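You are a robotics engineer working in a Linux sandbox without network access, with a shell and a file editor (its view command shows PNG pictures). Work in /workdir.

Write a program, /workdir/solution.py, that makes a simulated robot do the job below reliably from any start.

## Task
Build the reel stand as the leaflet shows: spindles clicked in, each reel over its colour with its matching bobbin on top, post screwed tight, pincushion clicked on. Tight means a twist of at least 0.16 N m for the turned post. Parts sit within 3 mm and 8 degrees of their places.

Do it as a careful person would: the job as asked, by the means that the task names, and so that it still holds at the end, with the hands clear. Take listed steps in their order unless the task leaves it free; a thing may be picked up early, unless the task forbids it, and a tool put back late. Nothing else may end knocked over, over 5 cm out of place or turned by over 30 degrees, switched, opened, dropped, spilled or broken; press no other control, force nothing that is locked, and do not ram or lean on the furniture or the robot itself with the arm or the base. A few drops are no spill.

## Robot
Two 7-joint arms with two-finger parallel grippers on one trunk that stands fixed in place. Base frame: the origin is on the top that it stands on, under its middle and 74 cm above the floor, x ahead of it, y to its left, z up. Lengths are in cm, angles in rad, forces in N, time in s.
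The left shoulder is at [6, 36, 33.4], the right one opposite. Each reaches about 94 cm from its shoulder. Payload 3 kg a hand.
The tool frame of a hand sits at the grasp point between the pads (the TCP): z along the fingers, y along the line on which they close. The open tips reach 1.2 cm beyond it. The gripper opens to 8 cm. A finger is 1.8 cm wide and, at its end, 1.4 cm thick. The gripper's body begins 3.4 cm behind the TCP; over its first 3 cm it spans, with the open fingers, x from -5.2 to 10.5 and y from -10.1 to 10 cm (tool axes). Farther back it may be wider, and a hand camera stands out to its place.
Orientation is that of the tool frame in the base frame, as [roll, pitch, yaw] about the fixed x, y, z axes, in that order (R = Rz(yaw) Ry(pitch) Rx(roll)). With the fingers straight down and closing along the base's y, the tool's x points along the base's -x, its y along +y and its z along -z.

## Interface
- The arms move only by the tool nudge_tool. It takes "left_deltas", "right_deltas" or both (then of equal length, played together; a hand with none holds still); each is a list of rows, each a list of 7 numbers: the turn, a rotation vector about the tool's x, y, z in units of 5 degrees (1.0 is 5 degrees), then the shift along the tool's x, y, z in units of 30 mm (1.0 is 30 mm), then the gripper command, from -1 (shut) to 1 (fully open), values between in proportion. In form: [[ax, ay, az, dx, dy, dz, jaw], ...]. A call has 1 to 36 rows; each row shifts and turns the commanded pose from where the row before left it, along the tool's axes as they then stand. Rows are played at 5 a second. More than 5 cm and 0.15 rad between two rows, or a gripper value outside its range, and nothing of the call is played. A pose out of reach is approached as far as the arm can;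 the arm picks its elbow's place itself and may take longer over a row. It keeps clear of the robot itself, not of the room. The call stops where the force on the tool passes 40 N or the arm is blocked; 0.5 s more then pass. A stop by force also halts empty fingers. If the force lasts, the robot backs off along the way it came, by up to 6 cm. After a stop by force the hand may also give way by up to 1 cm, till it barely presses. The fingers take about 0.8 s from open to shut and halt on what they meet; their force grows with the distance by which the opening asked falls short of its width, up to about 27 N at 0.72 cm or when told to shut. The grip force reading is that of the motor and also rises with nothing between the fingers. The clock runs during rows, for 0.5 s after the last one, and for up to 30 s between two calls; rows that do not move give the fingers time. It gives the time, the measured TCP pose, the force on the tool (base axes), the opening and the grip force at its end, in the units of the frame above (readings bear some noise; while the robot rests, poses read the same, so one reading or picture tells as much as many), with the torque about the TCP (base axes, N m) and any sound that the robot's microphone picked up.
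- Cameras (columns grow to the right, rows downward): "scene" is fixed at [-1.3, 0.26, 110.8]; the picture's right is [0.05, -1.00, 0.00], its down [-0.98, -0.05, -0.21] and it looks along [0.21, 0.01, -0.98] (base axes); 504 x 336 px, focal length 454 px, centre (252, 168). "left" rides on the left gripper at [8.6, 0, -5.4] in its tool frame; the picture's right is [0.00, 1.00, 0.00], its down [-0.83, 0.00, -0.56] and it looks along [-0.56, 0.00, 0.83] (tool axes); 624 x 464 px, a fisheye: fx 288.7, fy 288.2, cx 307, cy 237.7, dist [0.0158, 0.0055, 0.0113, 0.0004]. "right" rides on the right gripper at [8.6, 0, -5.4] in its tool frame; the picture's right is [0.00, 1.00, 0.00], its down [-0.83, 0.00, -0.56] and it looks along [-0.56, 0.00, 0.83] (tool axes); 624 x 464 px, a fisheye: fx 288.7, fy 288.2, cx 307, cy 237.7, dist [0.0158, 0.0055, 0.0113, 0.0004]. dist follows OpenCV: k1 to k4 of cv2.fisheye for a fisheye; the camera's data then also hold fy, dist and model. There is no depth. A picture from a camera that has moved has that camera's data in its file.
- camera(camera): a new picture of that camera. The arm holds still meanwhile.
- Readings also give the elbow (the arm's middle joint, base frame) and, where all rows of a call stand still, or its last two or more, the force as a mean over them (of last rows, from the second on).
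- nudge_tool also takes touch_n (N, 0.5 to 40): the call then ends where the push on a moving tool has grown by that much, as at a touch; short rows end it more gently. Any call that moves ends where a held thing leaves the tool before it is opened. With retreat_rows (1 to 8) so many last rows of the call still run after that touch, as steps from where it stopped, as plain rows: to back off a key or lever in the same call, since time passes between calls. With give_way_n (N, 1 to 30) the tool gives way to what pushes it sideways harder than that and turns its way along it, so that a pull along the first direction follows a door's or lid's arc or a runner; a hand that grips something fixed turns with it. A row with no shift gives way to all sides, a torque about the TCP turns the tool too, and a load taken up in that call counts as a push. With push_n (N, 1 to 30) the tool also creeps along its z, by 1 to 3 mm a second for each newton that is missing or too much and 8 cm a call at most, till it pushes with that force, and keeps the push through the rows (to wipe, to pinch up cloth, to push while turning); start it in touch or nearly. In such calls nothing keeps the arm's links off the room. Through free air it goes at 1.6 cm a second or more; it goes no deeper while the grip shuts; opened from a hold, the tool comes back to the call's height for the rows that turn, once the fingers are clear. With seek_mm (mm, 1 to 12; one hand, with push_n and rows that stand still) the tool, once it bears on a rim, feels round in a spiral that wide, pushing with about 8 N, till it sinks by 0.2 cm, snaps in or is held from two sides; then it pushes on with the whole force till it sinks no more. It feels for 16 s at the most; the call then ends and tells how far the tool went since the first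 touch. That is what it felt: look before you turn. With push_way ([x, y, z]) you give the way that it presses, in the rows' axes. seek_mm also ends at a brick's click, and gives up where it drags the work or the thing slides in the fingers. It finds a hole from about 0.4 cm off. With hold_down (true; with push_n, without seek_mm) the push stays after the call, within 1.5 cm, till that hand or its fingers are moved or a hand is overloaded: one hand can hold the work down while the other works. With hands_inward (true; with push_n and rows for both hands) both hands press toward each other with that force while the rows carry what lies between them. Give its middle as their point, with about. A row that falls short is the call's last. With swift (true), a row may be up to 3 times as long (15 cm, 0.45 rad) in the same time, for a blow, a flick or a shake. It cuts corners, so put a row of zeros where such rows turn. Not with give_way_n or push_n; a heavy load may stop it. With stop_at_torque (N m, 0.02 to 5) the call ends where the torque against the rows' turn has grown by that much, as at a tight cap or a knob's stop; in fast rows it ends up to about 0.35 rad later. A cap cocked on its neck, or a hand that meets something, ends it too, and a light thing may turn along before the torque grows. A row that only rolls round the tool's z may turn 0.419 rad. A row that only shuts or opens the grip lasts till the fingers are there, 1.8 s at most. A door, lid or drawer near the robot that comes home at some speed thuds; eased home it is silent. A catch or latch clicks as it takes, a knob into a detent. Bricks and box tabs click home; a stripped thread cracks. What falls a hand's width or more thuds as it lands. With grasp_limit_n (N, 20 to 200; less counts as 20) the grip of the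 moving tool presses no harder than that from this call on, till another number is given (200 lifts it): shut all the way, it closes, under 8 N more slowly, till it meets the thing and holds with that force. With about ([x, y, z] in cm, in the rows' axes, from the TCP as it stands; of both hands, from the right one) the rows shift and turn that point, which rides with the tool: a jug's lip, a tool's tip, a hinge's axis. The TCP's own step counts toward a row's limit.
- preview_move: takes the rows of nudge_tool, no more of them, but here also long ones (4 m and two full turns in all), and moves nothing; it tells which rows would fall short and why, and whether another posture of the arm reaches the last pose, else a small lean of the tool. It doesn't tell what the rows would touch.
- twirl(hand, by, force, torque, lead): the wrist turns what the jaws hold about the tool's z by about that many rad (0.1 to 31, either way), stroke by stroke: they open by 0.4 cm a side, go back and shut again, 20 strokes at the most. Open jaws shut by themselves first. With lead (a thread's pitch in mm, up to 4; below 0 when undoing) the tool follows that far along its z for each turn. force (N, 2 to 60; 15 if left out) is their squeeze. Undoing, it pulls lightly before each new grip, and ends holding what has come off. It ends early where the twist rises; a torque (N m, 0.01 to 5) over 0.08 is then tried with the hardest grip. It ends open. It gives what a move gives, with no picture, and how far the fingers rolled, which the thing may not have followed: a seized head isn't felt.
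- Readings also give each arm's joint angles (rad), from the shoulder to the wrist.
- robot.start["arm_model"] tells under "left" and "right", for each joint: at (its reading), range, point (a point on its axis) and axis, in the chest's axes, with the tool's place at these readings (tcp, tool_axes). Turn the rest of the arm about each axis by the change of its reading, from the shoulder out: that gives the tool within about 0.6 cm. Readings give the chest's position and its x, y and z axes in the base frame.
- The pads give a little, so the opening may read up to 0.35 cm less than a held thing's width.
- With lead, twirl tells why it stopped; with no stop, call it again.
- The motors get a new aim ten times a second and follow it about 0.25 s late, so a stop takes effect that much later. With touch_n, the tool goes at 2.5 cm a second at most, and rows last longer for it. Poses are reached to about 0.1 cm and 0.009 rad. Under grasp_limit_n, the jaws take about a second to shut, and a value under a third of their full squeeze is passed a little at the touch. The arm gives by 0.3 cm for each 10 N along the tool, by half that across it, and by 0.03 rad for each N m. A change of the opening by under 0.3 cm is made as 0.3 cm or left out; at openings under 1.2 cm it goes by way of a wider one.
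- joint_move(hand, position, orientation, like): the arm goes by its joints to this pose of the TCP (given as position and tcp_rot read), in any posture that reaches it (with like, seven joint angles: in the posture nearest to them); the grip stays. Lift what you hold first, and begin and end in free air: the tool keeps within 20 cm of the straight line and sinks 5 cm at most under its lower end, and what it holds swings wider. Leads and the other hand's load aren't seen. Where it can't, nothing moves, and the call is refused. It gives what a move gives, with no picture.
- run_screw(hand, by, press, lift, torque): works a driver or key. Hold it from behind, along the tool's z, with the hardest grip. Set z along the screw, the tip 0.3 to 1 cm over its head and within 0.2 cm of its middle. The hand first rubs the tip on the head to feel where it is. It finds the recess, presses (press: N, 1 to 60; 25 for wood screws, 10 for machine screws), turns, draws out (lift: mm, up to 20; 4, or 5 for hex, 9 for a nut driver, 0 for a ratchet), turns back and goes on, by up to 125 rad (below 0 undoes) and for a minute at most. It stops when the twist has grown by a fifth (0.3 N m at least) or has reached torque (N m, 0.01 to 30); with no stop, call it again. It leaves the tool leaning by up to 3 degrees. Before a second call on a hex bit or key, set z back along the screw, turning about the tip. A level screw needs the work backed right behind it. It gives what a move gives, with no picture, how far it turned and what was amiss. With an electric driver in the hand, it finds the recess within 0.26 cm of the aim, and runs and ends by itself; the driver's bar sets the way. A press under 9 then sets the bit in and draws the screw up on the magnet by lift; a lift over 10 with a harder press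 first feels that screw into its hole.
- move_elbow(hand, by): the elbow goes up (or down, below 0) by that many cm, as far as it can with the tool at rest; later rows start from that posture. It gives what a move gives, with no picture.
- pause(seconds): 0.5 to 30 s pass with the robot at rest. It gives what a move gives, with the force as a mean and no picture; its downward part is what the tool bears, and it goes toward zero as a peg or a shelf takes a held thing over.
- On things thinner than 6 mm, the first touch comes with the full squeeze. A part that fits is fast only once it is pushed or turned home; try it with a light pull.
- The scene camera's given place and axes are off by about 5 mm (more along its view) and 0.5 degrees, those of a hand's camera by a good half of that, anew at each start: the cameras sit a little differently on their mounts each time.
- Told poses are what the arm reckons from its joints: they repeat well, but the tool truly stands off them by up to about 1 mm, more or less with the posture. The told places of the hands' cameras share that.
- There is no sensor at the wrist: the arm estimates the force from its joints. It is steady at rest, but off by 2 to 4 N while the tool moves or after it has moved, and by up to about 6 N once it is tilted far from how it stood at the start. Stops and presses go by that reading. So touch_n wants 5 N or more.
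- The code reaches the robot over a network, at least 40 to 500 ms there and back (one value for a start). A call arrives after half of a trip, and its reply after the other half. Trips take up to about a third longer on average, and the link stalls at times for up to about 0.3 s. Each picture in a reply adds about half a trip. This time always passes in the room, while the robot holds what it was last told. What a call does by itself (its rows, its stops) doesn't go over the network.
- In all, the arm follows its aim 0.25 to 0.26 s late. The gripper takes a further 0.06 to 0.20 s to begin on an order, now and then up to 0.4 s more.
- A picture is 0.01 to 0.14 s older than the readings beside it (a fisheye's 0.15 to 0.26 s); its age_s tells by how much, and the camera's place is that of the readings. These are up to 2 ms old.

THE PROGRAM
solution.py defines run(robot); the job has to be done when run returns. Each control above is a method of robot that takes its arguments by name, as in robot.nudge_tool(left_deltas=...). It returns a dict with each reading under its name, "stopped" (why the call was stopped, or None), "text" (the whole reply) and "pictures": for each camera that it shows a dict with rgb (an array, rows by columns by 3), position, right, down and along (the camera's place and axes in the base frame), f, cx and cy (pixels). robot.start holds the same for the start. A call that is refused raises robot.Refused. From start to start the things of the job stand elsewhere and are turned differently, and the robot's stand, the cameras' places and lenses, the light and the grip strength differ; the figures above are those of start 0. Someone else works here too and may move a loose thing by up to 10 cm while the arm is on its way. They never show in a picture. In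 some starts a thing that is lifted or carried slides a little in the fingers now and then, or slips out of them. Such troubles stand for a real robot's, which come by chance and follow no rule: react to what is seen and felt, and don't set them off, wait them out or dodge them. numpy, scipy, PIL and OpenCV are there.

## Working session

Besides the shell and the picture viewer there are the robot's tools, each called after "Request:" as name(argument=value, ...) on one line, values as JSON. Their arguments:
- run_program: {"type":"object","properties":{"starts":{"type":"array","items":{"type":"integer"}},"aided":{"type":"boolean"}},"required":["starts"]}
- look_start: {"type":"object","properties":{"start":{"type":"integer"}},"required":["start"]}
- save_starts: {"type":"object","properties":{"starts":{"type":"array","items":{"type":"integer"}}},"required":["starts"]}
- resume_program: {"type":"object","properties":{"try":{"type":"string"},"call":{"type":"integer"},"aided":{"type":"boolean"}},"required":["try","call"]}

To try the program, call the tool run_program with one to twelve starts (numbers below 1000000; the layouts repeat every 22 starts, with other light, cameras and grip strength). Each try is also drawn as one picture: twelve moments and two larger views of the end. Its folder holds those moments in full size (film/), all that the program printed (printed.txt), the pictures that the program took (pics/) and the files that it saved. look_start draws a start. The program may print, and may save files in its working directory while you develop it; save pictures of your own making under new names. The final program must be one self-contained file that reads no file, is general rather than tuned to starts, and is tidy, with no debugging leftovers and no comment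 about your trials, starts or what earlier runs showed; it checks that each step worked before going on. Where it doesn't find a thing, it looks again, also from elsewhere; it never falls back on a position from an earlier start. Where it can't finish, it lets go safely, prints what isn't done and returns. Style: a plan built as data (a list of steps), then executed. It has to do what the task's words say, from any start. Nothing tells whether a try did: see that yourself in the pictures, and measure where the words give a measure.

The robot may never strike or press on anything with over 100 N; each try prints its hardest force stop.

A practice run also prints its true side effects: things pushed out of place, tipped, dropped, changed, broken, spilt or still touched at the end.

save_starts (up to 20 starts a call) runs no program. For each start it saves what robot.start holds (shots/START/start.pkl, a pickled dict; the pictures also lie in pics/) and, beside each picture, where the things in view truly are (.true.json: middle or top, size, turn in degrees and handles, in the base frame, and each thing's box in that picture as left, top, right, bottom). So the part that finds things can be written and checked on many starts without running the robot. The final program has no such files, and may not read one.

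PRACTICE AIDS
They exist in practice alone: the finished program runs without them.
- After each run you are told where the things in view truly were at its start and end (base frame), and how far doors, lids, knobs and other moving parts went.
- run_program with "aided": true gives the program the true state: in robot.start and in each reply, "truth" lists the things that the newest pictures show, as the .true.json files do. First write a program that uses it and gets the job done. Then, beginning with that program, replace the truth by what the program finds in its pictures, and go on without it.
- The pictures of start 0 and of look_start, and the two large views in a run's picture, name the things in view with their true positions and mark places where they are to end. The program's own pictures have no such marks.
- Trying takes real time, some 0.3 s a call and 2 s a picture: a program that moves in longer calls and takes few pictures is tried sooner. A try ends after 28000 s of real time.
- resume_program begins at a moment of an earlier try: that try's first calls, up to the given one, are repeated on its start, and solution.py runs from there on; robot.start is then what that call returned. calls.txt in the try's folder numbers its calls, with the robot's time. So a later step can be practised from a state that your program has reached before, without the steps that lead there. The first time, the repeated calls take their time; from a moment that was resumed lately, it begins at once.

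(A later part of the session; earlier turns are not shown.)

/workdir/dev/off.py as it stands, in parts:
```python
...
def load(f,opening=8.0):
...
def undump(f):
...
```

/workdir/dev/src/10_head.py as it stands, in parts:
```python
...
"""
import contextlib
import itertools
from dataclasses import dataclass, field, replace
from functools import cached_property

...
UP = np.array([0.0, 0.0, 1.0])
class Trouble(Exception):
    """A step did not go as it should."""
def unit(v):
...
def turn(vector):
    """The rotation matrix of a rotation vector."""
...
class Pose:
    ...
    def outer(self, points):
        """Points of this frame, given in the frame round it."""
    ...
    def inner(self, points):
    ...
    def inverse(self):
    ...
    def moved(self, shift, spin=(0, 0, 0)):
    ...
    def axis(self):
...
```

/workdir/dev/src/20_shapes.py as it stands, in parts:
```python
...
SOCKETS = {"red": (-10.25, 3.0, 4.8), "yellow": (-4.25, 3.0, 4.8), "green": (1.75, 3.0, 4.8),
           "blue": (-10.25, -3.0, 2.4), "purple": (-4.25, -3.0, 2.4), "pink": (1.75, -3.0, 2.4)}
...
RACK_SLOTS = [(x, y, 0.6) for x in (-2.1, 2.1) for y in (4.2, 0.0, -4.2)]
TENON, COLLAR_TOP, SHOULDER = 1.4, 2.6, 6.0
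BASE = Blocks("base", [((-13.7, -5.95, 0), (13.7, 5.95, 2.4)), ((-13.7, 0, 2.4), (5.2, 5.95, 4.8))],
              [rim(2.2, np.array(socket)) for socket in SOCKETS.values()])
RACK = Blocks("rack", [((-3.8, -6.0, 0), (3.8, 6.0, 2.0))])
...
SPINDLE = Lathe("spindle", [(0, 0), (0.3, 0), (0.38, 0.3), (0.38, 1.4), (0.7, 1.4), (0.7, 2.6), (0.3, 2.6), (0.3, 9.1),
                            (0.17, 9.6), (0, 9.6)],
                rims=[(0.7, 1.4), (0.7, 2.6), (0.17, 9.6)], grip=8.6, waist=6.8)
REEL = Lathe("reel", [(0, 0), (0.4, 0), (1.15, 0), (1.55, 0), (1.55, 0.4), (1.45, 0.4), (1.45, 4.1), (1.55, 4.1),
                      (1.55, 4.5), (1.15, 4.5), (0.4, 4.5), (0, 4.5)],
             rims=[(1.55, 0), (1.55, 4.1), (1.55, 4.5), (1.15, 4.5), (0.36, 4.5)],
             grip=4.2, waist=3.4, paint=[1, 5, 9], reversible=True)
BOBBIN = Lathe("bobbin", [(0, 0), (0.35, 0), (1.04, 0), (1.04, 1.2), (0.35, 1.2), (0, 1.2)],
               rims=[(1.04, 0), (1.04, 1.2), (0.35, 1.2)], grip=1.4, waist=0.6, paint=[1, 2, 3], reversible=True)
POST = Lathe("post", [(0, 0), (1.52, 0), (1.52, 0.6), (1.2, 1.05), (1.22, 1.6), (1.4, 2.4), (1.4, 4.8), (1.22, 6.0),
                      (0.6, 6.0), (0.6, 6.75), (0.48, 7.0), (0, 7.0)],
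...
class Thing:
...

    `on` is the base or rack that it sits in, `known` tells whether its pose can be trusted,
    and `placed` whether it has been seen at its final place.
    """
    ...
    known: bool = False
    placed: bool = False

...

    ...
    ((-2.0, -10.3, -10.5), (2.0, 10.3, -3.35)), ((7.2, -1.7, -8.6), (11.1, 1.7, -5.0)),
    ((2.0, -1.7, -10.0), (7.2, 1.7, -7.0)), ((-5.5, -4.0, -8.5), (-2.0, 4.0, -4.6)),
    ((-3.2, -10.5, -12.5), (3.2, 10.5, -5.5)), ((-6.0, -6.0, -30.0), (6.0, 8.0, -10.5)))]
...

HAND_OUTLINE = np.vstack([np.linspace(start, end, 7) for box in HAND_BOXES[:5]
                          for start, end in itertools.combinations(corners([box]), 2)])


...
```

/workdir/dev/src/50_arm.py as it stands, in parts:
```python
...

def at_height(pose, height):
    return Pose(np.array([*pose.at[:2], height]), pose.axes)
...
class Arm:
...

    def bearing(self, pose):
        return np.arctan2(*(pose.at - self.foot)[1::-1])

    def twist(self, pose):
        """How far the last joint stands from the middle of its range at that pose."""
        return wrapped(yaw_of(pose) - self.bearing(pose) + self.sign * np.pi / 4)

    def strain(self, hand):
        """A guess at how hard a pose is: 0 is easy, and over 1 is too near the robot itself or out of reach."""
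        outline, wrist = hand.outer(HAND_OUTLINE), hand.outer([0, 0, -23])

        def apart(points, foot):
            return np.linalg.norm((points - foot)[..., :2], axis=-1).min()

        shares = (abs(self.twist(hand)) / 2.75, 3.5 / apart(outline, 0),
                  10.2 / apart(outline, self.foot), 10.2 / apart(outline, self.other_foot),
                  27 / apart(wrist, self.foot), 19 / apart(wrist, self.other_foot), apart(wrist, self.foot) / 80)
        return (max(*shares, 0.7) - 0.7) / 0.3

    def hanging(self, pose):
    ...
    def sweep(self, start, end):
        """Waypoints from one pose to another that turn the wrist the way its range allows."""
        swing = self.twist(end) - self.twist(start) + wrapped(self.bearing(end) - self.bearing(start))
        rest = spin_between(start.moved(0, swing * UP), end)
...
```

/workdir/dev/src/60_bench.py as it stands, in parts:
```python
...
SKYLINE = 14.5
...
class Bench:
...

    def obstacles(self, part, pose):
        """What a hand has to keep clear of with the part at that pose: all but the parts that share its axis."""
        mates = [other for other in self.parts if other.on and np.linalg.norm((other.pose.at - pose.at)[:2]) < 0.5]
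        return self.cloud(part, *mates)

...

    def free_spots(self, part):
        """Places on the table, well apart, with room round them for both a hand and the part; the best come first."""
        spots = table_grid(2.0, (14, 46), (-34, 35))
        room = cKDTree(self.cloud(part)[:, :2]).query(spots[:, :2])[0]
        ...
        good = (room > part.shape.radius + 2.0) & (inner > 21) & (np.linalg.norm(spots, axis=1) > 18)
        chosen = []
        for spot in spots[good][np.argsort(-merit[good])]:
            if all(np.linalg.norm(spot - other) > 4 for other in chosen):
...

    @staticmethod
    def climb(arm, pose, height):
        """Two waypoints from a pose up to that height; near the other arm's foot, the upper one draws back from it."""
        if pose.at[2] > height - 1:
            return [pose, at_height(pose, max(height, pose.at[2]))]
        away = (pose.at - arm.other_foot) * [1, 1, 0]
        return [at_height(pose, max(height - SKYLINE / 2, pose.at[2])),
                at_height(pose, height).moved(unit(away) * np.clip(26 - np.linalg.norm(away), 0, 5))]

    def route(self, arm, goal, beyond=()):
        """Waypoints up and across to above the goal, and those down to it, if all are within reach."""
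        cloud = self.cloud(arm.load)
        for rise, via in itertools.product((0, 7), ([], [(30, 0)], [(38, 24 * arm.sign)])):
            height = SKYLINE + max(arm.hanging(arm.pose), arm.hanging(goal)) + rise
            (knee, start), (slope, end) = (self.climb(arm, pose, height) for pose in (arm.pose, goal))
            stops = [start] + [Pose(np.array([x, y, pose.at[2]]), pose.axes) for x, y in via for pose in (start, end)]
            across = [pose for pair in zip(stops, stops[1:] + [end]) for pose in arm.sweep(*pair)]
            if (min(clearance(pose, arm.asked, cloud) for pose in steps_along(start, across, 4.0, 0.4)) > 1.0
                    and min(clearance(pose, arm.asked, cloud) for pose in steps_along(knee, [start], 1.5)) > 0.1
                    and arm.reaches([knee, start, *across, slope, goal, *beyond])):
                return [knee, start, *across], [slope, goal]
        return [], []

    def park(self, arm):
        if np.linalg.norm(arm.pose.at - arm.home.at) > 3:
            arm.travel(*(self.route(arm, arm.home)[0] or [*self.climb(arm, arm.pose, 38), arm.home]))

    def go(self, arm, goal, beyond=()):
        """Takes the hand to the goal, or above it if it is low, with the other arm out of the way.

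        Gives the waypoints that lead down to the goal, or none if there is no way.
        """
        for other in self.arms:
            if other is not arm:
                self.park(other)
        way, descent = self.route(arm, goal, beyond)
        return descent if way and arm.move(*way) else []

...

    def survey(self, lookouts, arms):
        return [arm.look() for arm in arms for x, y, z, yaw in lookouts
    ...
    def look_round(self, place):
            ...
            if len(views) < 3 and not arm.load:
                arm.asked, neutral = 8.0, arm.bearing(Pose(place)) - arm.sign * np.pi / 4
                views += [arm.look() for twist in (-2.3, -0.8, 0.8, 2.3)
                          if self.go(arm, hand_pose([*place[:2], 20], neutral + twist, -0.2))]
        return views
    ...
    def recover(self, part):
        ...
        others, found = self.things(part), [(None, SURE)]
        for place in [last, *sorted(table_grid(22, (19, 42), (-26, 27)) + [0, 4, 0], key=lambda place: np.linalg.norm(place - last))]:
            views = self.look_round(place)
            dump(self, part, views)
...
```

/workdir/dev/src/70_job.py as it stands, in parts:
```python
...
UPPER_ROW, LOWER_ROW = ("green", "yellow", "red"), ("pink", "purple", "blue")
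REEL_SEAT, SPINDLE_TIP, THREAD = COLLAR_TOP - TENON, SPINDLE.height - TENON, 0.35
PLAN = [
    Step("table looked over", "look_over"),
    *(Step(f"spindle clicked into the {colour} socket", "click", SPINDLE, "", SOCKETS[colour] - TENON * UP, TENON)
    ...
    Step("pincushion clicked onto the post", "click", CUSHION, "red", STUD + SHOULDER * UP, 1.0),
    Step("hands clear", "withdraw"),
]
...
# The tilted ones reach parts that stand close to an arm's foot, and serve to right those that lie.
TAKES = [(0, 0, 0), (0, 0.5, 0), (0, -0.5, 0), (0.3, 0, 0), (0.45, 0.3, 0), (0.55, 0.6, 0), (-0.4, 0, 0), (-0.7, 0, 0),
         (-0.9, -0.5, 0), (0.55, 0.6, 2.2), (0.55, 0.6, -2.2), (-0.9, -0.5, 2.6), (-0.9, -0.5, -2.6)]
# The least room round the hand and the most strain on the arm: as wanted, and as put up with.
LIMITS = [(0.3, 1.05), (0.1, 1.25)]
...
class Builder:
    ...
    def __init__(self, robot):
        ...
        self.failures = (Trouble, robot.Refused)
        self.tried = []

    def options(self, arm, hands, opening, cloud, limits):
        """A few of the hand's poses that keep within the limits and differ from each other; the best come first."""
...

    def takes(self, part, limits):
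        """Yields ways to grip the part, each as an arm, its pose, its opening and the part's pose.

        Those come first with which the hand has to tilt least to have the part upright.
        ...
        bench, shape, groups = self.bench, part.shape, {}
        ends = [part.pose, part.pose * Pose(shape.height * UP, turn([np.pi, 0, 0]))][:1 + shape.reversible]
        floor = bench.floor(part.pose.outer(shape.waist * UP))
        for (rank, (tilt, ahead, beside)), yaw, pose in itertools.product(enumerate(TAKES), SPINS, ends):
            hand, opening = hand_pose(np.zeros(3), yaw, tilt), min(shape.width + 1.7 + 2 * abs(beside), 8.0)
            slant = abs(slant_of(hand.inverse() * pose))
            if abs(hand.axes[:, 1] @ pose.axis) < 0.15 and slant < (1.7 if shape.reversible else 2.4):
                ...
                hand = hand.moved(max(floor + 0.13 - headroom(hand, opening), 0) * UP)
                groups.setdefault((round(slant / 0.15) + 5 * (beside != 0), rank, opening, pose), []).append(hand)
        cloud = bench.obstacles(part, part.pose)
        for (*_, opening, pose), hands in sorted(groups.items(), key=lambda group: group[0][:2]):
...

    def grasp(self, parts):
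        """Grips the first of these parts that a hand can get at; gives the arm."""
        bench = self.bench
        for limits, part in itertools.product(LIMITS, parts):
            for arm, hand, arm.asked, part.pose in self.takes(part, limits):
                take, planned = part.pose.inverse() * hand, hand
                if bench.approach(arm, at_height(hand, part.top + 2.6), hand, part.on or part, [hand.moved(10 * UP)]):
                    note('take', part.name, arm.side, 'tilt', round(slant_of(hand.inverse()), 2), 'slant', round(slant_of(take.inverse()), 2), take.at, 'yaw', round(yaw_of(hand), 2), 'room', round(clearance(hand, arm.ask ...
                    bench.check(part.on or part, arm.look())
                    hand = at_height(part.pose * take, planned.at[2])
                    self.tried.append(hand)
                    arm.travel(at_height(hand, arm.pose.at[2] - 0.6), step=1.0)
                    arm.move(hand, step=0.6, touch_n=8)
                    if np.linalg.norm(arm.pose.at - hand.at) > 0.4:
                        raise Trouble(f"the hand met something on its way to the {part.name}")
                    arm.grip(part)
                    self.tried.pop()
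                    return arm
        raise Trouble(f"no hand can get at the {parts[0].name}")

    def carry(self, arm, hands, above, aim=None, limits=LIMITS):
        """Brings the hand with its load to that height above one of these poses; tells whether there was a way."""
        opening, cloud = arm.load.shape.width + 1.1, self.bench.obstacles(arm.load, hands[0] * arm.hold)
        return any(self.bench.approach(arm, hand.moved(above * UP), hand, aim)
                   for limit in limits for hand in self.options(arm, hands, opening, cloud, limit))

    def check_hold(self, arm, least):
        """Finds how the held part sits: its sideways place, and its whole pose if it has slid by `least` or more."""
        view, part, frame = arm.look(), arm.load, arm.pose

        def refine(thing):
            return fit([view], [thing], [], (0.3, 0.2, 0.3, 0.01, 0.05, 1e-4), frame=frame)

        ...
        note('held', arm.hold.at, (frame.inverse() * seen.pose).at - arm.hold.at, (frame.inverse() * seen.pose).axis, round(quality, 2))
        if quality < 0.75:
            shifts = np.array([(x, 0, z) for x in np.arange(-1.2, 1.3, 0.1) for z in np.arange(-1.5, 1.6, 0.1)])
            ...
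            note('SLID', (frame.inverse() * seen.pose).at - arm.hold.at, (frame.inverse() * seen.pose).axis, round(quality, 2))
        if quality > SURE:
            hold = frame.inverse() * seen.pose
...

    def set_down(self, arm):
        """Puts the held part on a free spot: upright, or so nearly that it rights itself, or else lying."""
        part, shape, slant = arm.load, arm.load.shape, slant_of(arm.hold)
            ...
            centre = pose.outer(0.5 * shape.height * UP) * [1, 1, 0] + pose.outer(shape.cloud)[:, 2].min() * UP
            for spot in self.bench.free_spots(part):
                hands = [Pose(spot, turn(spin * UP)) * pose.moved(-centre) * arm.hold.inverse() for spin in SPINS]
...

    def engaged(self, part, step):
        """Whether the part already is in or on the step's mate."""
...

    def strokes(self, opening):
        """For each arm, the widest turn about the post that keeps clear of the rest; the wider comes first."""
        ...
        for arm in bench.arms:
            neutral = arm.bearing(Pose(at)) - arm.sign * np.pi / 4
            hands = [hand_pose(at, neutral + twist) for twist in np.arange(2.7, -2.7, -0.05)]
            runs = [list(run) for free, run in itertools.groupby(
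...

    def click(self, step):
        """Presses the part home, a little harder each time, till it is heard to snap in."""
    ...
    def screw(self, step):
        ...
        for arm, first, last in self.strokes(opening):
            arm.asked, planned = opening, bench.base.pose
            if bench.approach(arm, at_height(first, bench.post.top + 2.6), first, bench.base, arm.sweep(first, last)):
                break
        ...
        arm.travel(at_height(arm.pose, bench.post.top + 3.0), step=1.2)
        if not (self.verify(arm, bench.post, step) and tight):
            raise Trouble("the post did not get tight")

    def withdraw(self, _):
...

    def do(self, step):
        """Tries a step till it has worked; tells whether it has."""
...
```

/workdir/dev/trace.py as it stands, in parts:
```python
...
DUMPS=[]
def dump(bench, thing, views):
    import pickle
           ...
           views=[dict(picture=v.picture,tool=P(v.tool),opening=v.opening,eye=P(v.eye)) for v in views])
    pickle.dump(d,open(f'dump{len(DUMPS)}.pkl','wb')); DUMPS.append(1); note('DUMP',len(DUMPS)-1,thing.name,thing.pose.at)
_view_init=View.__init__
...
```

```bash
cd /workdir; for d in runs/02[2-7]_* runs/03[23]_*; do grep -v '^   \[' $d/log.txt 2>/dev/null | grep -v '^confirm\|^refit\|^find' | awk -v d=$(basename $d) '/^take/{t=$2" "$3} /^held/{h=$0} /^SLID/{if(t!=last){print d, t, "|", h, "|", $0}; last=t}' ; done | cut -c1-230 | grep -v pincushion | head -40; echo; for d in runs/02[67]_* runs/03[23]_*; do grep -v '^   \[' $d/log.txt | awk -v d=$(basename $d) '/^take/{t=$2" "$3} /not in the fingers/{print d, t}' ; done
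```

```text
027_start46 green reel | held [1.241 0.021 3.366] [-0.013 -0.015  0.046] [-0.45  -0.005 -0.893] 0.7 | SLID [-0.014 -0.017  0.047] [-0.45  -0.006 -0.893] 0.69
027_start48 red bobbin | held [0.305 0.002 1.743] [-0.306  0.027  0.298] [-0.542 -0.001 -0.84 ] 0.64 | SLID [-0.374  0.059  0.352] [-0.549 -0.002 -0.836] 0.89
027_start52 red bobbin | held [0.428 0.001 1.603] [ 0.329 -0.108 -0.124] [-0.525  0.001 -0.851] 0.65 | SLID [ 0.442 -0.139 -0.203] [-0.54   0.006 -0.841] 0.69
027_start53 purple reel | held [ 0.025 -0.007  4.24 ] [-0.12   0.044  0.27 ] [-0.061 -0.008 -0.998] 0.46 | SLID [ 0.403  0.04  -0.053] [-0.003  0.002 -1.   ] 0.89
027_start53 blue reel | held [-0.018  0.002  4.19 ] [-0.103  0.065 -0.052] [ 0.037 -0.012 -0.999] 0.31 | SLID [0.059 0.068 1.418] [-0.011 -0.002 -1.   ] 0.97
027_start54 green reel | held [-0.036 -0.015  4.22 ] [ 0.186  0.03  -0.088] [-0.033  0.009 -0.999] 0.5 | SLID [0.369 0.045 0.014] [ 0.002  0.007 -1.   ] 0.89
033_start28 red reel | held [-0.008 -0.     4.23 ] [-0.124 -0.016  0.064] [-0.011  0.002 -1.   ] 0.42 | SLID [-0.    -0.013  0.3  ] [-0.    -0.002 -1.   ] 0.93
033_start45 blue bobbin | held [ 0.001 -0.     1.38 ] [ 0.614  0.077 -0.555] [ 0.023  0.002 -1.   ] 0.43 | SLID [-0.226  0.022  0.507] [ 0.013  0.001 -1.   ] 1.0
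033_start47 yellow bobbin | held [-0.005  0.     1.41 ] [ 0.552 -0.006 -0.405] [-0.019 -0.    -1.   ] 0.44 | SLID [-0.016  0.098  0.777] [-0.535  0.003 -0.845] 0.58
033_start50 green reel | held [1.276 0.    3.241] [-0.002  0.052 -0.11 ] [-0.531  0.    -0.847] 0.53 | SLID [-0.002  0.051 -0.113] [-0.53   0.002 -0.848] 0.53
033_start51 yellow bobbin | held [-0.03 -0.    1.39] [-0.063 -0.015 -0.001] [ 0.     0.001 -1.   ] 0.71 | SLID [-0.402  0.018  0.205] [ 0.03   0.001 -1.   ] 0.79
033_start51 red bobbin | held [0.375 0.    1.737] [-0.343  0.033  0.262] [-0.496 -0.    -0.868] 0.69 | SLID [-0.734  0.071  0.742] [-0.6    0.001 -0.8  ] 0.95
033_start57 spindle left | held [ 0.043 -0.     8.57 ] [-0.023  0.044 -0.036] [-0.007 -0.001 -1.   ] 0.49 | SLID [-0.084  0.008  1.232] [-0.003  0.006 -1.   ] 0.82
033_start60 spindle left | held [ 0.057 -0.     8.6  ] [-0.069 -0.03  -0.026] [ 0.006  0.002 -1.   ] 0.73 | SLID [-0.086 -0.028  0.081] [-0.015  0.    -1.   ] 0.82

026_start28 spindle left
027_start45 spindle left
027_start49 spindle left
027_start53 green bobbin
033_start28 spindle left
033_start45 red bobbin
033_start57 yellow reel
033_start59 red reel
```

```bash
cd /workdir; cat dev/off.py; cat tmp/f2.py; ls data/r031/*
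```

```text
"""offline helpers: load saved pictures as Views"""
import glob,json,os,sys,time,pickle
import numpy as np, cv2
sys.path.insert(0,'/workdir/dev')
np.set_printoptions(precision=3,suppress=True,linewidth=200)
for _f in sorted(glob.glob("/workdir/dev/src/*.py")): exec(compile(open(_f).read(),_f,'exec'))
from cam import hcat,vcat,ticks
CAM=Pose(np.array([8.6,0,-5.4]),np.array([[0,1,0],[-0.8268,0,-0.5625],[-0.5625,0,0.8268]]).T)
def load(f,opening=8.0):
    d=json.load(open(f[:-4]+'.json')); d['rgb']=cv2.imread(f)[:,:,::-1].copy()
    told=Pose(np.array(d['position']),np.array([d['right'],d['down'],d['along']]).T)
    v=View(d,told*CAM.inverse(),opening); v.file=f; return v
def views(s,side): return [load(f) for f in sorted(glob.glob(f'/workdir/data/s{s}/*{side}.png'))[1:]]
def truth(s):
    T={}
    for c in ['scene','left','right']:
        for t in json.load(open(f'/workdir/shots/{s%22}/pics/000_{c}.true.json'))['things']: T[(t['name'],tuple(t['centre']))]=t
    return list(T.values())
def true_base(s):
    b=[t for t in truth(s) if t['name']=='stepped base'][0]; return standing(*b['centre'][:2],0,np.radians(b['yaw']))
def draw(v,sets,k=2,crop=None,pad=25):
    im=cv2.resize(np.clip(v.rgb,0,255).astype(np.uint8)[:,:,::-1],None,fx=k,fy=k,interpolation=cv2.INTER_CUBIC); al=[]
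    for P,c in sets:
        uv=v.project(P) if np.shape(P)[-1]==3 else P; al.append(uv)
        for p in uv: cv2.circle(im,tuple(np.round((p+.5)*k-.5).astype(int)),0 if k<3 else 1,c,-1 if k>=3 else 2)
    if crop:
        al=np.vstack(al); lo=np.maximum((al.min(0)-pad)*k,0).astype(int); hi=((al.max(0)+pad)*k).astype(int); im=im[lo[1]:hi[1],lo[0]:hi[0]]
    return im[::-1,::-1].copy()
def plane(v,o,u,w,ur,vr,res):
    a=np.arange(ur[0],ur[1],res); b=np.arange(vr[1],vr[0],-res)
    P=np.asarray(o,float)+a[None,:,None]*np.asarray(u,float)+b[:,None,None]*np.asarray(w,float)
    return np.clip(v.sample(v.project(P)),0,255).astype(np.uint8)[:,:,::-1].copy()
STARTS=[4,9,14,6,19,20,15,1]
import re
def mounts(d):
    return [np.array(m.split(),float) for m in re.findall(r'mount \[(.*?)\]',open(d+'/log.txt').read())]
def pic(d,name,opening=4.0):
    v=load(f'{d}/pics/{name}.png',opening); v.correct(mounts(d)['right' in name]); return v
def outline(v,t):
    p,_=t.shape.outline(t.pose.inner(v.eye.at)); return t.pose.outer(p)
def tile(ims,cols,size=380):
    ims=[cv2.resize(im,None,fx=size/max(im.shape[:2]),fy=size/max(im.shape[:2]),interpolation=cv2.INTER_AREA) for im in ims]
    ims=[cv2.copyMakeBorder(im,0,size-im.shape[0],0,size-im.shape[1],0) for im in ims]
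    while len(ims)%cols: ims.append(ims[0]*0)
    return np.vstack([np.hstack(ims[i:i+cols]) for i in range(0,len(ims),cols)])
def undump(f):
    d=pickle.load(open(f,'rb')); S={s.name:s for s in (BASE,RACK,LEAFLET,SPINDLE,REEL,BOBBIN,POST,CUSHION)}
    things=[Thing(S[n],c,Pose(*p),None,k) for n,c,p,o,k in d['things']]
    for t,(n,c,p,o,k) in zip(things,d['things']): t.on=None if o is None else things[o]
    vs=[]
    for e in d['views']:
        v=View(e['picture'],Pose(*e['tool']),e['opening']); v.eye=Pose(*e['eye']); vs.append(v)
    aim=things[d['aim']]
    return vs,aim,[t for t in things if (t.on or t).known and t is not aim]
exec(open('dev/off.py').read())
VERB='-v' in sys.argv
def holes(others,aim):
    H=[]
    if aim.shape is POST: return [others[0].pose.outer(np.array(STUD)+1.4*UP)]
    if aim.colour: return []
    for t in others:
        if t.shape is BASE: H+=list(t.pose.outer([*SOCKETS.values()]))
        if t.shape is RACK: H+=list(t.pose.outer(np.array(RACK_SLOTS)+TENON*UP))
    return H
ims=[]
for d in [a for a in sys.argv[1:] if a[0]!='-']:
    extra=[]
    for f in sorted(glob.glob(f'data/{d}*.pkl' if 'dump' in d else f'data/{d}/dump*.pkl')):
        vs,aim,others=undump(f); others=[o for o in others if o.known or o.on]
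        if aim.on: others=[o for o in others]
        others+=extra
        t=time.time()
        pose,sure=find_fallen(vs,aim,others,aim.pose.at,holes(others,aim))
        aim.pose=pose
        print(f,aim.name,len(vs),aim.middle.round(2),pose.axis.round(2),round(sure,2),round(time.time()-t,1),'s',flush=True)
        extra.append(aim)
        v=vs[1]; im=draw(v,[(outline(v,aim),(255,0,255))],3,True,25); ims.append(im)
cv2.imwrite('tmp/a.png',tile(ims,6,300))
data/r031/s46:
calls.txt
dump0.pkl
dump1.pkl
dump2.pkl
dump3.pkl
dump4.pkl
dump5.pkl
dump6.pkl
dump7.pkl
dump8.pkl
log.txt

data/r031/s48:
calls.txt
dump0.pkl
dump1.pkl
dump2.pkl
dump3.pkl
dump4.pkl
dump5.pkl
log.txt

data/r031/s52:
calls.txt
dump0.pkl
dump1.pkl
dump2.pkl
dump3.pkl
dump4.pkl
dump5.pkl
dump6.pkl
dump7.pkl
log.txt

data/r031/s55:
calls.txt
dump0.pkl
dump1.pkl
dump2.pkl
dump3.pkl
dump4.pkl
dump5.pkl
dump6.pkl
dump7.pkl
log.txt
```

```bash
cd /workdir; rm -rf dev/src_r033; cp -r dev/src dev/src_r033; python3 - <<'EOF'
import re
def sub(f, old, new):
    p='dev/src/'+f; s=open(p).read(); assert s.count(old)==1,(f,old,s.count(old)); open(p,'w').write(s.replace(old,new))

sub('20_shapes.py','((-5.5, -4.0, -8.5), (-2.0, 4.0, -4.6))','((-5.5, -2.0, -8.5), (-2.0, 2.0, -4.6))')
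sub('20_shapes.py','''HAND_OUTLINE = np.vstack([np.linspace(start, end, 7) for box in HAND_BOXES[:5]
                          for start, end in itertools.combinations(corners([box]), 2)])
''','''# The body, the camera and the box opposite without any margin, which the robot keeps off its own feet.
HAND_OUTLINE = np.vstack([np.linspace(start, end, 13) for box in (
    ((-1.8, -9.2, -10.0), (1.8, 9.2, -3.4)), ((7.2, -1.2, -8.4), (10.1, 1.2, -5.1)),
    ((-5.5, -1.6, -8.2), (-1.8, 1.6, -4.6))) for start, end in itertools.combinations(corners([box]), 2)])
KEEP_OFF = 10.45
''')
sub('50_arm.py','''    def strain(self, hand):
        """A guess at how hard a pose is: 0 is easy, and over 1 is too near the robot itself or out of reach."""
        outline, wrist = hand.outer(HAND_OUTLINE), hand.outer([0, 0, -23])

        def apart(points, foot):
            return np.linalg.norm((points - foot)[..., :2], axis=-1).min()

        shares = (abs(self.twist(hand)) / 2.75, 3.5 / apart(outline, 0),
                  10.2 / apart(outline, self.foot), 10.2 / apart(outline, self.other_foot),
                  27 / apart(wrist, self.foot), 19 / apart(wrist, self.other_foot), apart(wrist, self.foot) / 80)
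        return (max(*shares, 0.7) - 0.7) / 0.3
''','''    def gap(self, hand):
        """The level line to the hand from the axis of the nearer arm's foot."""
        lines = np.vstack([hand.outer(HAND_OUTLINE) - foot for foot in (self.foot, self.other_foot)]) * [1, 1, 0]
        return lines[np.argmin((lines ** 2).sum(axis=1))]

    def kept_off(self, hand, wanted):
        """The pose, shifted as far as it takes to have the hand that far from the feet."""
        gap = self.gap(hand)
        return hand.moved(unit(gap) * max(wanted - np.linalg.norm(gap), 0))

    def strain(self, hand):
        """A guess at how hard a pose is: 0 is easy, and over 1 is too near the robot itself or out of reach."""
        gap, wrist = np.linalg.norm(self.gap(hand)), hand.outer([0, 0, -23])
        shares = (abs(self.twist(hand)) / 2.75, 4.0 / apart(hand.outer(HAND_OUTLINE), 0), KEEP_OFF / gap,
                  27 / apart(wrist, self.foot), 19 / apart(wrist, self.other_foot), apart(wrist, self.foot) / 80)
        return (max(*shares, 0.7) - 0.7) / 0.3 if gap > KEEP_OFF else np.inf
''')
sub('50_arm.py','''def at_height(pose, height):''','''def apart(points, place):
    """How near the points come to the place, seen from above."""
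    return np.linalg.norm((points - place)[..., :2], axis=-1).min()


def at_height(pose, height):''')
EOF
cat > tmp/found.py <<'EOF'
exec(open('dev/off.py').read())
out=[]
for d in sorted(glob.glob('data/r031/s*'))+['data/r033/s57','data/r033/s59','data/r033/s45']:
    extra=[]
    for f in sorted(glob.glob(d+'/dump*.pkl')):
        vs,aim,others=undump(f)
        H=[]
        if not aim.colour and aim.shape is SPINDLE:
            for t in others:
                if t.shape is BASE: H+=list(t.pose.outer([*SOCKETS.values()]))
                if t.shape is RACK: H+=list(t.pose.outer(np.array(RACK_SLOTS)+TENON*UP))
        pose,sure=find_fallen(vs,aim,others+extra,aim.pose.at,H)
        aim.pose=pose; extra.append(aim)
        out.append((f,pose.at,pose.axes,sure)); print(f,aim.name,aim.middle.round(2),pose.axis.round(2),round(sure,2),flush=True)
pickle.dump(out,open('data/found.pkl','wb'))
EOF
timeout 560 python3 tmp/found.py
```

```text
data/r031/s46/dump0.pkl spindle [ 16.73 -12.11   0.55] [-0.46 -0.89 -0.08] 0.83
data/r031/s46/dump1.pkl spindle [ 33.86 -16.36   2.13] [ 0.22 -0.88 -0.42] 0.84
data/r031/s46/dump2.pkl yellow reel [32.23 -3.4   7.04] [0. 0. 1.] 0.9
data/r031/s46/dump3.pkl red bobbin [34.97 -6.6   2.97] [-0. -0.  1.] 0.95
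data/r031/s46/dump4.pkl yellow bobbin [20.79  9.86  0.58] [-0. -0.  1.] 0.91
data/r031/s46/dump5.pkl spindle [ 37.99 -24.47   2.49] [ 0.13  0.99 -0.08] 0.77
data/r031/s46/dump6.pkl post [38.7  10.83  1.33] [ 0.14 -0.99  0.01] 0.81
data/r031/s46/dump7.pkl red pincushion [36.47 32.71  2.28] [ 0. -0.  1.] 0.82
data/r031/s46/dump8.pkl pink reel [ 22.35 -17.16   2.23] [-0.  0.  1.] 0.88
data/r031/s48/dump0.pkl spindle [22.73 -0.62  0.58] [ 0.89 -0.45 -0.09] 0.81
data/r031/s48/dump1.pkl spindle [29.25 -4.71  2.93] [-0.9   0.41 -0.11] 0.88
data/r031/s48/dump2.pkl green reel [27.37 16.77  1.35] [ 0.64 -0.77  0.08] 0.84
data/r031/s48/dump3.pkl red bobbin [35.81 -6.51  3.01] [-0. -0.  1.] 0.92
data/r031/s48/dump4.pkl yellow bobbin [ 29.67 -35.97   0.6 ] [-0.  0.  1.] 0.91
data/r031/s48/dump5.pkl post [37.21 18.59  3.47] [-0. -0.  1.] 0.83
data/r031/s52/dump0.pkl spindle [37.91  3.92  0.51] [-0.62  0.77 -0.1 ] 0.82
data/r031/s52/dump1.pkl spindle [29.32 -3.87  5.33] [ 0.24  0.97 -0.07] 0.87
data/r031/s52/dump2.pkl yellow reel [25.99 -2.69  6.93] [-0.24  0.    0.97] 0.81
data/r031/s52/dump3.pkl red bobbin [27.69 -7.22  3.5 ] [ 0.86 -0.27  0.44] 0.63
data/r031/s52/dump4.pkl yellow bobbin [ 27.98 -33.9    0.56] [-0.  0.  1.] 0.9
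data/r031/s52/dump5.pkl spindle [ 34.6  -24.45   2.55] [-0.36 -0.93 -0.08] 0.82
data/r031/s52/dump6.pkl red pincushion [42.03 31.52  2.35] [-0.  0.  1.] 0.86
data/r031/s52/dump7.pkl pink reel [11.89 12.96  1.46] [-0.45 -0.89  0.02] 0.84
data/r031/s55/dump0.pkl spindle [ 40.32 -12.86   0.6 ] [-0.17 -0.98 -0.07] 0.79
data/r031/s55/dump1.pkl spindle [30.84 -8.5   3.  ] [ 0.99  0.13 -0.1 ] 0.85
data/r031/s55/dump2.pkl green reel [9.04 4.98 1.52] [-0.73 -0.69  0.02] 0.87
data/r031/s55/dump3.pkl yellow reel [29.62 -1.16  7.07] [0. 0. 1.] 0.86
data/r031/s55/dump4.pkl spindle [ 38.65 -30.63   2.22] [ 0.82 -0.54 -0.19] 0.8
data/r031/s55/dump5.pkl post [47.05 22.73  1.42] [ 0.37  0.93 -0.01] 0.82
data/r031/s55/dump6.pkl red pincushion [40.88 31.84  2.35] [ 0. -0.  1.] 0.89
data/r031/s55/dump7.pkl pink reel [32.35 32.22  1.42] [ 0.85 -0.53  0.01] 0.84
data/r033/s57/dump0.pkl yellow reel [26.83 20.42  1.53] [0.73 0.69 0.02] 0.84
data/r033/s59/dump0.pkl red reel [16.43 15.11  1.47] [-0.91 -0.42  0.07] 0.84
data/r033/s45/dump0.pkl red bobbin [ 44.01 -33.66   0.46] [ 0. -0.  1.] 0.9
```

```bash
cd /workdir; cat > tmp/ed.py <<'EOF'
def sub(f, old, new):
    p='/workdir/dev/src/'+f; s=open(p).read(); assert s.count(old)==1,(f,old[:60],s.count(old)); open(p,'w').write(s.replace(old,new))
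def between(f, start, end, new):
    p='/workdir/dev/src/'+f; s=open(p).read(); assert s.count(start)==1,(f,start,s.count(start)); i=s.index(start); j=s.index(end,i+1) if end else len(s); open(p,'w').write(s[:i]+new+s[j:])
EOF
python3 - <<'EOF'
exec(open('/workdir/tmp/ed.py').read())
sub('10_head.py','import contextlib\nimport itertools\n','import contextlib\nimport itertools\nfrom collections import Counter\n')
sub('20_shapes.py','''and `placed` whether it has been seen at its final place.''','''and `placed` is the step that has put it at its final place.''')
sub('20_shapes.py','placed: bool = False','placed: object = None')
sub('60_bench.py','''    def obstacles(self, part, pose):''','''    def obstacles(self, part, pose, *without):''')
sub('60_bench.py','return self.cloud(part, *mates)','return self.cloud(part, *mates, *without)')
between('60_bench.py','    @staticmethod\n    def climb(','    def survey(','''    def room(self, arm, start, waypoints):
        """How near the hand comes to any thing on its way."""
        cloud = self.cloud(arm.load)
        return min(clearance(pose, arm.asked, cloud) for pose in steps_along(start, waypoints, 2.0, 0.3))

    def climbs(self, arm, pose):
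        """Ways from a pose up to the height of travel, each as two waypoints.

        The last goes straight up. Near the other arm's foot, one before it draws back once it is above the things there.
        """
        cloud, hanging = self.cloud(arm.load), arm.hanging(pose)
        skyline = cloud[np.linalg.norm((cloud - pose.at)[:, :2], axis=1) < 9, 2].max(initial=4.0)
        top = at_height(pose, max(SKYLINE + hanging, pose.at[2]))
        knee = at_height(pose, np.clip(skyline + 1 + hanging, pose.at[2], top.at[2]))
        back = unit(unit(np.array([pose.at - arm.other_foot, arm.foot - pose.at]) * [1, 1, 0]).sum(axis=0))
        drawn = top.moved(back * min(26 - apart(pose.at, arm.other_foot), 6))
        if apart(pose.at, arm.other_foot) < 25 and top.at[2] > knee.at[2] + 1 and self.room(arm, knee, [drawn]) > 0.3:
            return [[knee, drawn], [knee, top]]
        return [[knee, top]]

    def rise(self, arm):
        """Takes the hand off the robot's feet and up to the height of travel."""
        start = arm.kept_off(arm.pose, KEEP_OFF + 0.15)
        if start.at[2] < SKYLINE + arm.hanging(start) - 0.7 or apart(start.at, arm.pose.at) > 0.1:
            *others, straight = ([start, *way] for way in self.climbs(arm, start))
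            arm.travel(*next(filter(arm.reaches, others), straight))

    def route(self, arm, goal, beyond=()):
        """Waypoints across to above the goal, and those down to it, if all are free and within reach."""
        detours = [], [(30, 0)], [(38, 24 * arm.sign)]
        for extra, via, (knee, top) in itertools.product((0, 7), detours, self.climbs(arm, goal)):
            height = SKYLINE + max(arm.hanging(arm.pose), arm.hanging(goal)) + extra
            start, end = (at_height(pose, max(height, pose.at[2])) for pose in (arm.pose, top))
            stops = [start] + [Pose(np.array([x, y, pose.at[2]]), pose.axes) for x, y in via for pose in (start, end)]
            across = [pose for pair in zip(stops, stops[1:] + [end]) for pose in arm.sweep(*pair)]
            descent = [top, knee, goal]
            if (self.room(arm, end, descent) > 0.2 and self.room(arm, start, across) > 1.0
                    and arm.reaches([start, *across, *descent, *beyond])):
                return [start, *across], descent
        return [], []

    def park(self, arm):
        if np.linalg.norm(arm.pose.at - arm.home.at) > 3:
            self.rise(arm)
            arm.travel(*(self.route(arm, arm.home)[0] or [at_height(arm.pose, 38), arm.home]))

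    def go(self, arm, goal, opening=None, beyond=()):
        """Takes the hand to the goal, or above it if it is low, with the other arm out of the way.

        Gives the waypoints that lead down to the goal, or none if there is no way.
        """
        for other in self.arms:
            if other is not arm:
                self.park(other)
        self.rise(arm)
        arm.asked = opening or arm.asked
        way, descent = self.route(arm, goal, beyond)
        return descent if way and arm.move(*way) else []

    def approach(self, arm, hover, hand, aim, opening=None, beyond=()):
        """Brings the hand down to `hover` on its way to `hand`, having looked from above; tells if it could."""
        descent = self.go(arm, hover, opening, [hand, *beyond])
        if not descent:
            return False
        self.check(aim, arm.look())
        if self.room(arm, arm.pose, descent) < 0.05:
            raise Trouble("something has come into the hand's way")
        return arm.move(*descent, touch_n=12)

''')
sub('60_bench.py','''                arm.asked, neutral = 8.0, arm.bearing(Pose(place)) - arm.sign * np.pi / 4
                views += [arm.look() for twist in (-2.3, -0.8, 0.8, 2.3)
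                          if self.go(arm, hand_pose([*place[:2], 20], neutral + twist, -0.2))]''','''                views += [arm.look() for twist in (-2.3, -0.8, 0.8, 2.3)
                          if self.go(arm, hand_pose([*place[:2], 20], arm.neutral(place) + twist, -0.2), 8.0)]''')
sub('50_arm.py','''    def bearing(self, pose):
        return np.arctan2(*(pose.at - self.foot)[1::-1])

    def twist(self, pose):
        """How far the last joint stands from the middle of its range at that pose."""
        return wrapped(yaw_of(pose) - self.bearing(pose) + self.sign * np.pi / 4)
''','''    def neutral(self, place):
        """The hand's yaw at that place with the last joint in the middle of its range."""
        return np.arctan2(*(place - self.foot)[1::-1]) - self.sign * np.pi / 4

    def twist(self, pose):
        """How far the last joint stands from the middle of its range at that pose."""
        return wrapped(yaw_of(pose) - self.neutral(pose.at))
''')
sub('50_arm.py','wrapped(self.bearing(end) - self.bearing(start))','wrapped(self.neutral(end.at) - self.neutral(start.at))')
sub('60_bench.py','''        for place in [last, *sorted(table_grid(22, (19, 42), (-26, 27)) + [0, 4, 0], key=lambda place: np.linalg.norm(place - last))]:
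''','''        for place in [last, *sorted(table_grid(22, (19, 42), (-22, 23)), key=lambda place: apart(place, last))]:
''')
sub('60_bench.py','''    def free_spots(self, part):
        """Places on the table, well apart, with room round them for both a hand and the part; the best come first."""
''','''    def free_spots(self, part, shunned=None):
        """Places on the table, well apart, with room round them for both a hand and the part; the best come first."""
''')
sub('60_bench.py','''        chosen = []
        for spot in spots[good]''','''        if shunned:
            good &= clear_of(spots, [shunned], 12.0)
        chosen = []
        for spot in spots[good]''')

# ---- job
sub('70_job.py','''    Step("hands clear", "withdraw"),''','''    Step("all parts seen at their places", "inspect"),
    Step("hands clear", "withdraw"),''')
between('70_job.py','TAKES = [','# The least room','''TAKES = [(0, 0, 0), (0, 0.5, 0), (0, -0.5, 0), (0.3, 0, 0), (0.45, 0.3, 0), (0.55, 0.6, 0), (-0.4, 0, 0), (-0.7, 0, 0),
         (-0.9, -0.5, 0), (-1.1, -0.3, 0), (-0.9, -0.5, 2.6), (-0.9, -0.5, -2.6), (0.55, 0.8, 2.6), (0.55, 0.8, -2.6)]
''')
sub('70_job.py','''        self.tried = []

    def options''','''        self.done, self.tried = set(), []

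    def options''')
sub('70_job.py','''    def takes(self, part, limits):
        """Yields ways to grip the part, each as an arm, its pose, its opening and the part's pose.
''','''    def takes(self, part, limits, without=()):
        """Yields ways to grip the part, each as an arm, its pose, its opening and the part's pose.
''')
sub('70_job.py','''                groups.setdefault((round(slant / 0.15) + 5 * (beside != 0), rank, opening, pose), []).append(hand)
        cloud = bench.obstacles(part, part.pose)''','''                x, _, z = hand.inner(np.linspace(*(end.at for end in ends), 24)).T
                if np.any((np.abs(x) < 0.8) & (z < 1.1)):
                    groups.setdefault((round(slant / 0.15) + 5 * (beside != 0), rank, opening, pose), []).append(hand)
        cloud = bench.obstacles(part, part.pose, *without)''')
sub('70_job.py','''turn([np.pi, 0, 0]))][:1 + shape.reversible]
        floor = bench.floor(part.pose.outer(shape.waist * UP))
        for (rank, (tilt, ahead, beside)), yaw, pose in itertools.product(enumerate(TAKES), SPINS, ends):
''','''turn([np.pi, 0, 0]))]
        floor = bench.floor(part.pose.outer(shape.waist * UP))
        for (rank, take), yaw, pose in itertools.product(enumerate(TAKES), SPINS, ends[:1 + shape.reversible]):
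            tilt, ahead, beside = take
''')
between('70_job.py','    def grasp(self, parts):','    def carry(','''    def grasp(self, parts):
        """Grips the first of these parts that a hand can get at; gives the arm, or None."""
        bench = self.bench
        for limits, part in itertools.product(LIMITS, parts):
            for arm, hand, opening, part.pose in self.takes(part, limits):
                take, aim = part.pose.inverse() * hand, part.on or part
                if bench.approach(arm, at_height(hand, part.top + 2.6), hand, aim, opening, [hand.moved(6 * UP)]):
                    note('take', part.name, arm.side, 'tilt', round(slant_of(hand.inverse()), 2), 'slant', round(slant_of(take.inverse()), 2), take.at, 'yaw', round(yaw_of(hand), 2), 'room', round(clearance(hand, arm.asked, bench.cloud(part)), 2), 'strain', round(arm.strain(hand), 2), 'gap', np.linalg.norm(arm.gap(hand)).round(2), 'w', opening)
                    bench.check(aim, arm.look())
                    hand = arm.kept_off(at_height(part.pose * take, hand.at[2]), KEEP_OFF)
                    self.tried.append(hand)
                    arm.travel(at_height(hand, arm.pose.at[2] - 0.6), step=1.0)
                    arm.move(hand, step=0.6, touch_n=8)
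                    if np.linalg.norm(arm.pose.at - hand.at) > 0.4:
                        raise Trouble(f"the hand met something on its way to the {part.name}")
                    arm.grip(part)
                    self.tried.pop()
                    return arm
        return None

    def make_room(self, part):
        """Puts aside one of the loose parts that keep the hands from this one."""
        others = [other for other in self.bench.loose() if other is not part]
        crowds = [[other for other in others if clearance(hand, opening, other.cloud) <= LIMITS[0][0]]
                  for _, hand, opening, _ in itertools.islice(self.takes(part, LIMITS[0], others), 40)]
        note('ROOM', part.name, [[o.name for o in c] for c in crowds[:12]])
        arm = self.grasp(min(filter(None, crowds), key=len, default=[]))
        if not arm:
            raise Trouble(f"no hand can get at the {part.name}")
        self.set_down(arm, part)

''')
between('70_job.py','        if quality < 0.75:','        if quality > SURE:','''        shifts = np.array([(x, 0, z) for x in np.arange(-1.2, 1.3, 0.1) for z in np.arange(-1.0, 2.1, 0.1)])
        for pitches, handicap in (([0], 0.0), (np.arange(-0.5, 0.51, 0.04), 0.15)):
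            if quality < 0.75:
                swung = [frame * Pose(np.zeros(3), turn([0, pitch, 0])) * arm.hold for pitch in pitches]
                guesses = [(pose.axes, pose.at + shifts @ frame.axes.T) for pose in swung]
                slid = replace(part, pose=best_fit([view], part, guesses, [], refine, 8)[0])
                seen, quality = max((seen, quality), (slid, refine(slid) - handicap), key=lambda pair: pair[1])
                note('SLID', handicap, (frame.inverse() * seen.pose).at - arm.hold.at, (frame.inverse() * seen.pose).axis, round(quality, 2))
                dump(self.bench, part, [view], 'held') if not handicap and part.shape is not CUSHION else 0
''')
sub('70_job.py','''    def set_down(self, arm):
        """Puts the held part on a free spot: upright, or so nearly that it rights itself, or else lying."""''','''    def set_down(self, arm, shunned=None):
        """Puts the held part on a free spot: upright, or so nearly that it rights itself, or else lying."""''')
sub('70_job.py','self.bench.free_spots(part):','self.bench.free_spots(part, shunned):')
between('70_job.py','    def engaged(self','    def strokes(','''    def engaged(self, part, step, short):
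        """Whether the part is in or on the step's mate, and less than `short` above its seat."""
        off = self.bench.base.pose.inner(part.pose.at) - step.seat
        return np.linalg.norm(off[:2]) < 0.4 and off[2] < short and part.pose.axis[2] > 0.99

    def spare(self, step):
        """The parts that the step can use: first those that have fallen on the base, then those that lie."""
        self.bench.catch_up()
        parts = [part for part in self.bench.parts
                 if part.shape is step.shape and part.colour == step.colour and not part.placed]
        return sorted(parts, key=lambda part: (clear_of(part.cloud, [self.bench.base], 0).all(), part.pose.axis[2] > 0.99))

    def bring(self, step, short):
        """Gives an arm that holds the step's part from above, engaged with its mate till `short` above its seat."""
        for _ in range(6):
            spare = self.spare(step)
            arm = next((arm for arm in self.bench.arms if arm.load), None) or self.grasp(spare)
            if not arm:
                self.make_room(spare[0])
            elif arm.load not in spare:
                self.set_down(arm)
            else:
                from_above, axis = abs(slant_of(arm.hold)) < 0.2, arm.load.pose.axis
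                if from_above and self.engaged(arm.load, step, short + 0.3):
                    return arm
                arm.travel(arm.pose.moved(2.5 * (axis if axis[2] > 0.7 else UP)), step=0.8)
                if from_above and self.insert(arm, self.bench.base, step.seat, step.entry, short):
                    return arm
                self.relay(arm, step)
        raise Trouble(f"the {step.shape.name} can't be brought to its place")

    def sits(self, part, view):
        """Whether the view shows the part where it has been put."""
        seen = replace(part)
        quality = fit([view], [seen], self.bench.things(part), (0.1, 0.1, 3, 1e-4, 1e-4, 1e-4))
        note('sits', part.name, (seen.pose.at - part.pose.at).round(2), round(quality, 2))
        return quality > LIKELY and np.linalg.norm(seen.pose.at - part.pose.at) < 0.3

    def verify(self, arm, part):
        """Makes sure from a picture, or from one of two more, that the part sits where it has been put."""
        for swing in (0, 0.7, -0.7):
            if not swing or self.bench.go(arm, hand_pose(part.middle, yaw_of(arm.pose) + swing).moved(12 * UP)):
                view = arm.look()
                self.bench.confirm(self.bench.base, view)
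                if self.sits(part, view):
                    return
        self.lose([part])

    def lose(self, parts):
        """Notes that these parts have to be looked for and put at their places again."""
        for part in parts:
            self.done.discard(part.placed)
            part.placed, part.on, part.known = None, None, False
        raise Trouble("not at its place: " + ", ".join(part.name for part in parts))

    def adopt(self, part, step):
        part.pose, part.on, part.placed = self.bench.base.pose * Pose(step.seat), self.bench.base, step

    def leave(self, arm, step):
        """Lets go of the part at its place and checks that it stays there."""
        part = arm.load
        self.let_go(arm)
        self.adopt(part, step)
        self.verify(arm, part)

''')
sub('70_job.py','''            neutral = arm.bearing(Pose(at)) - arm.sign * np.pi / 4
            hands = [hand_pose(at, neutral + twist)''','''            hands = [hand_pose(at, arm.neutral(at) + twist)''')
between('70_job.py','''    @staticmethod
    def tighten(''','    def click(','''    @staticmethod
    def tighten(arm, first, last):
        """Turns the post stroke by stroke; tells whether it came to stop the hand again and again."""
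        opening, turned, stops = arm.asked, 0.0, 0
        while turned < 1.8 * THREAD_TURN:
            arm.jaws(0.0)
            if arm.opening < 0.8 * POST.width:
                break
            limit = (0.3 if turned < 1.3 * THREAD_TURN else 0.22) + 0.04 * (stops > 0)
            arm.move(last, swing=0.055, stop_at_torque=limit)
            swung, stopped = np.linalg.norm(spin_between(first, arm.pose)), "torque" in str(arm.reply["stopped"])
            turned, stops = turned + max(swung, 0.3), stopped * (stops * (swung < 0.45) + 1)
            note('swung', round(swung, 2), round(turned, 1), stopped)
            if stops >= (3 if turned > 0.9 * THREAD_TURN else 6):
                return True
            arm.jaws(opening)
            arm.travel(first)
        return False

    def look_over(self, _):
        self.bench.set_up()

    def rest(self, step):
        """Slips the part over its mate; a bobbin is let go only on a reel that is seen to be there."""
        part = self.spare(step)[0]
        if part in self.bench.loose() and self.engaged(part, step, 0.3):
            return self.adopt(part, step)
        arm = self.bring(step, 0.18)
        for reel in self.bench.parts:
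            if step.shape is BOBBIN and reel.shape is REEL and reel.colour == step.colour:
                view = arm.look()
                dump(self.bench, reel, [view], 'under')
                if not self.sits(reel, view):
                    self.lose([reel])
        self.leave(arm, step)

''')
sub('70_job.py','''THREAD = COLLAR_TOP - TENON, SPINDLE.height - TENON, 0.35
''','''THREAD = COLLAR_TOP - TENON, SPINDLE.height - TENON, 0.35
THREAD_TURN = 4 * 2 * np.pi
''')
sub('70_job.py','''            arm.asked, planned = opening, bench.base.pose
            if bench.approach(arm, at_height(first, bench.post.top + 2.6), first, bench.base, arm.sweep(first, last)):''','''            planned, hover = bench.base.pose, at_height(first, bench.post.top + 2.6)
            if bench.approach(arm, hover, first, bench.base, opening, arm.sweep(first, last)):''')
sub('70_job.py','''        if not (self.verify(arm, bench.post, step) and tight):
            raise Trouble("the post did not get tight")
''','''        if not tight:
            raise Trouble("the post did not get tight")
        bench.post.pose = bench.base.pose * Pose(step.seat)
        self.verify(arm, bench.post)

    def inspect(self, _):
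        """Looks at the stand from all round, till each coloured part has been seen at its place."""
        bench = self.bench
        unseen = [part for part in bench.parts if part.colour]
        for along in (-2, -9, 5):
            views = bench.look_round(bench.base.pose.outer([along, 0, 0]))
            for view in views:
                bench.confirm(bench.base, view)
                unseen = [part for part in unseen if not self.sits(part, view)]
            dump(bench, bench.base, views, 'final')
            if not unseen:
                return
        self.lose(unseen)
''')
between('70_job.py','    def do(self, step):',None,'''    def work(self, steps):
        """Does the steps in their order, going back to any that comes undone; gives those that are left."""
        failures = Counter()
        while (left := [step for step in steps if step not in self.done]) and failures[left[0]] < TRIES:
            step = left[0]
            try:
                getattr(self, step.action)(step)
            except self.failures as failure:
                print(f"{step.label}: {failure}")
                note('TROUBLE', step.label, failure)
                failures[step] += 1
                continue
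            note('DONE', step.label)
            self.done.add(step)
            self.tried = []
            for arm in self.bench.arms:
                arm.snapped = False
        return left


def run(robot):
    builder = Builder(robot)
    undone = builder.work(PLAN[:-1]) + builder.work(PLAN[-1:])
    print("Not done: " + "; ".join(step.label for step in undone) if undone else "The reel stand is built.")
''')
p='/workdir/dev/trace.py'; s=open(p).read()
s=s.replace("def dump(bench, thing, views):","def dump(bench, thing, views, kind='dump'):").replace("f'dump{len(DUMPS)}.pkl'","f'{kind}{len(DUMPS)}.pkl'").replace("note('DUMP',","note('dump',kind,")
open(p,'w').write(s)
EOF
sh dev/build.sh; python3 -m pyflakes solution.py 2>&1 | head; python3 --version; grep -n "bearing\|\.placed" solution.py
```

```text
python3.13: No module named pyflakes
Python 3.13.15
1424:                 if part.shape is step.shape and part.colour == step.colour and not part.placed]
1466:            self.done.discard(part.placed)
1467:            part.placed, part.on, part.known = None, None, False
1471:        part.pose, part.on, part.placed = self.bench.base.pose * Pose(step.seat), self.bench.base, step
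```

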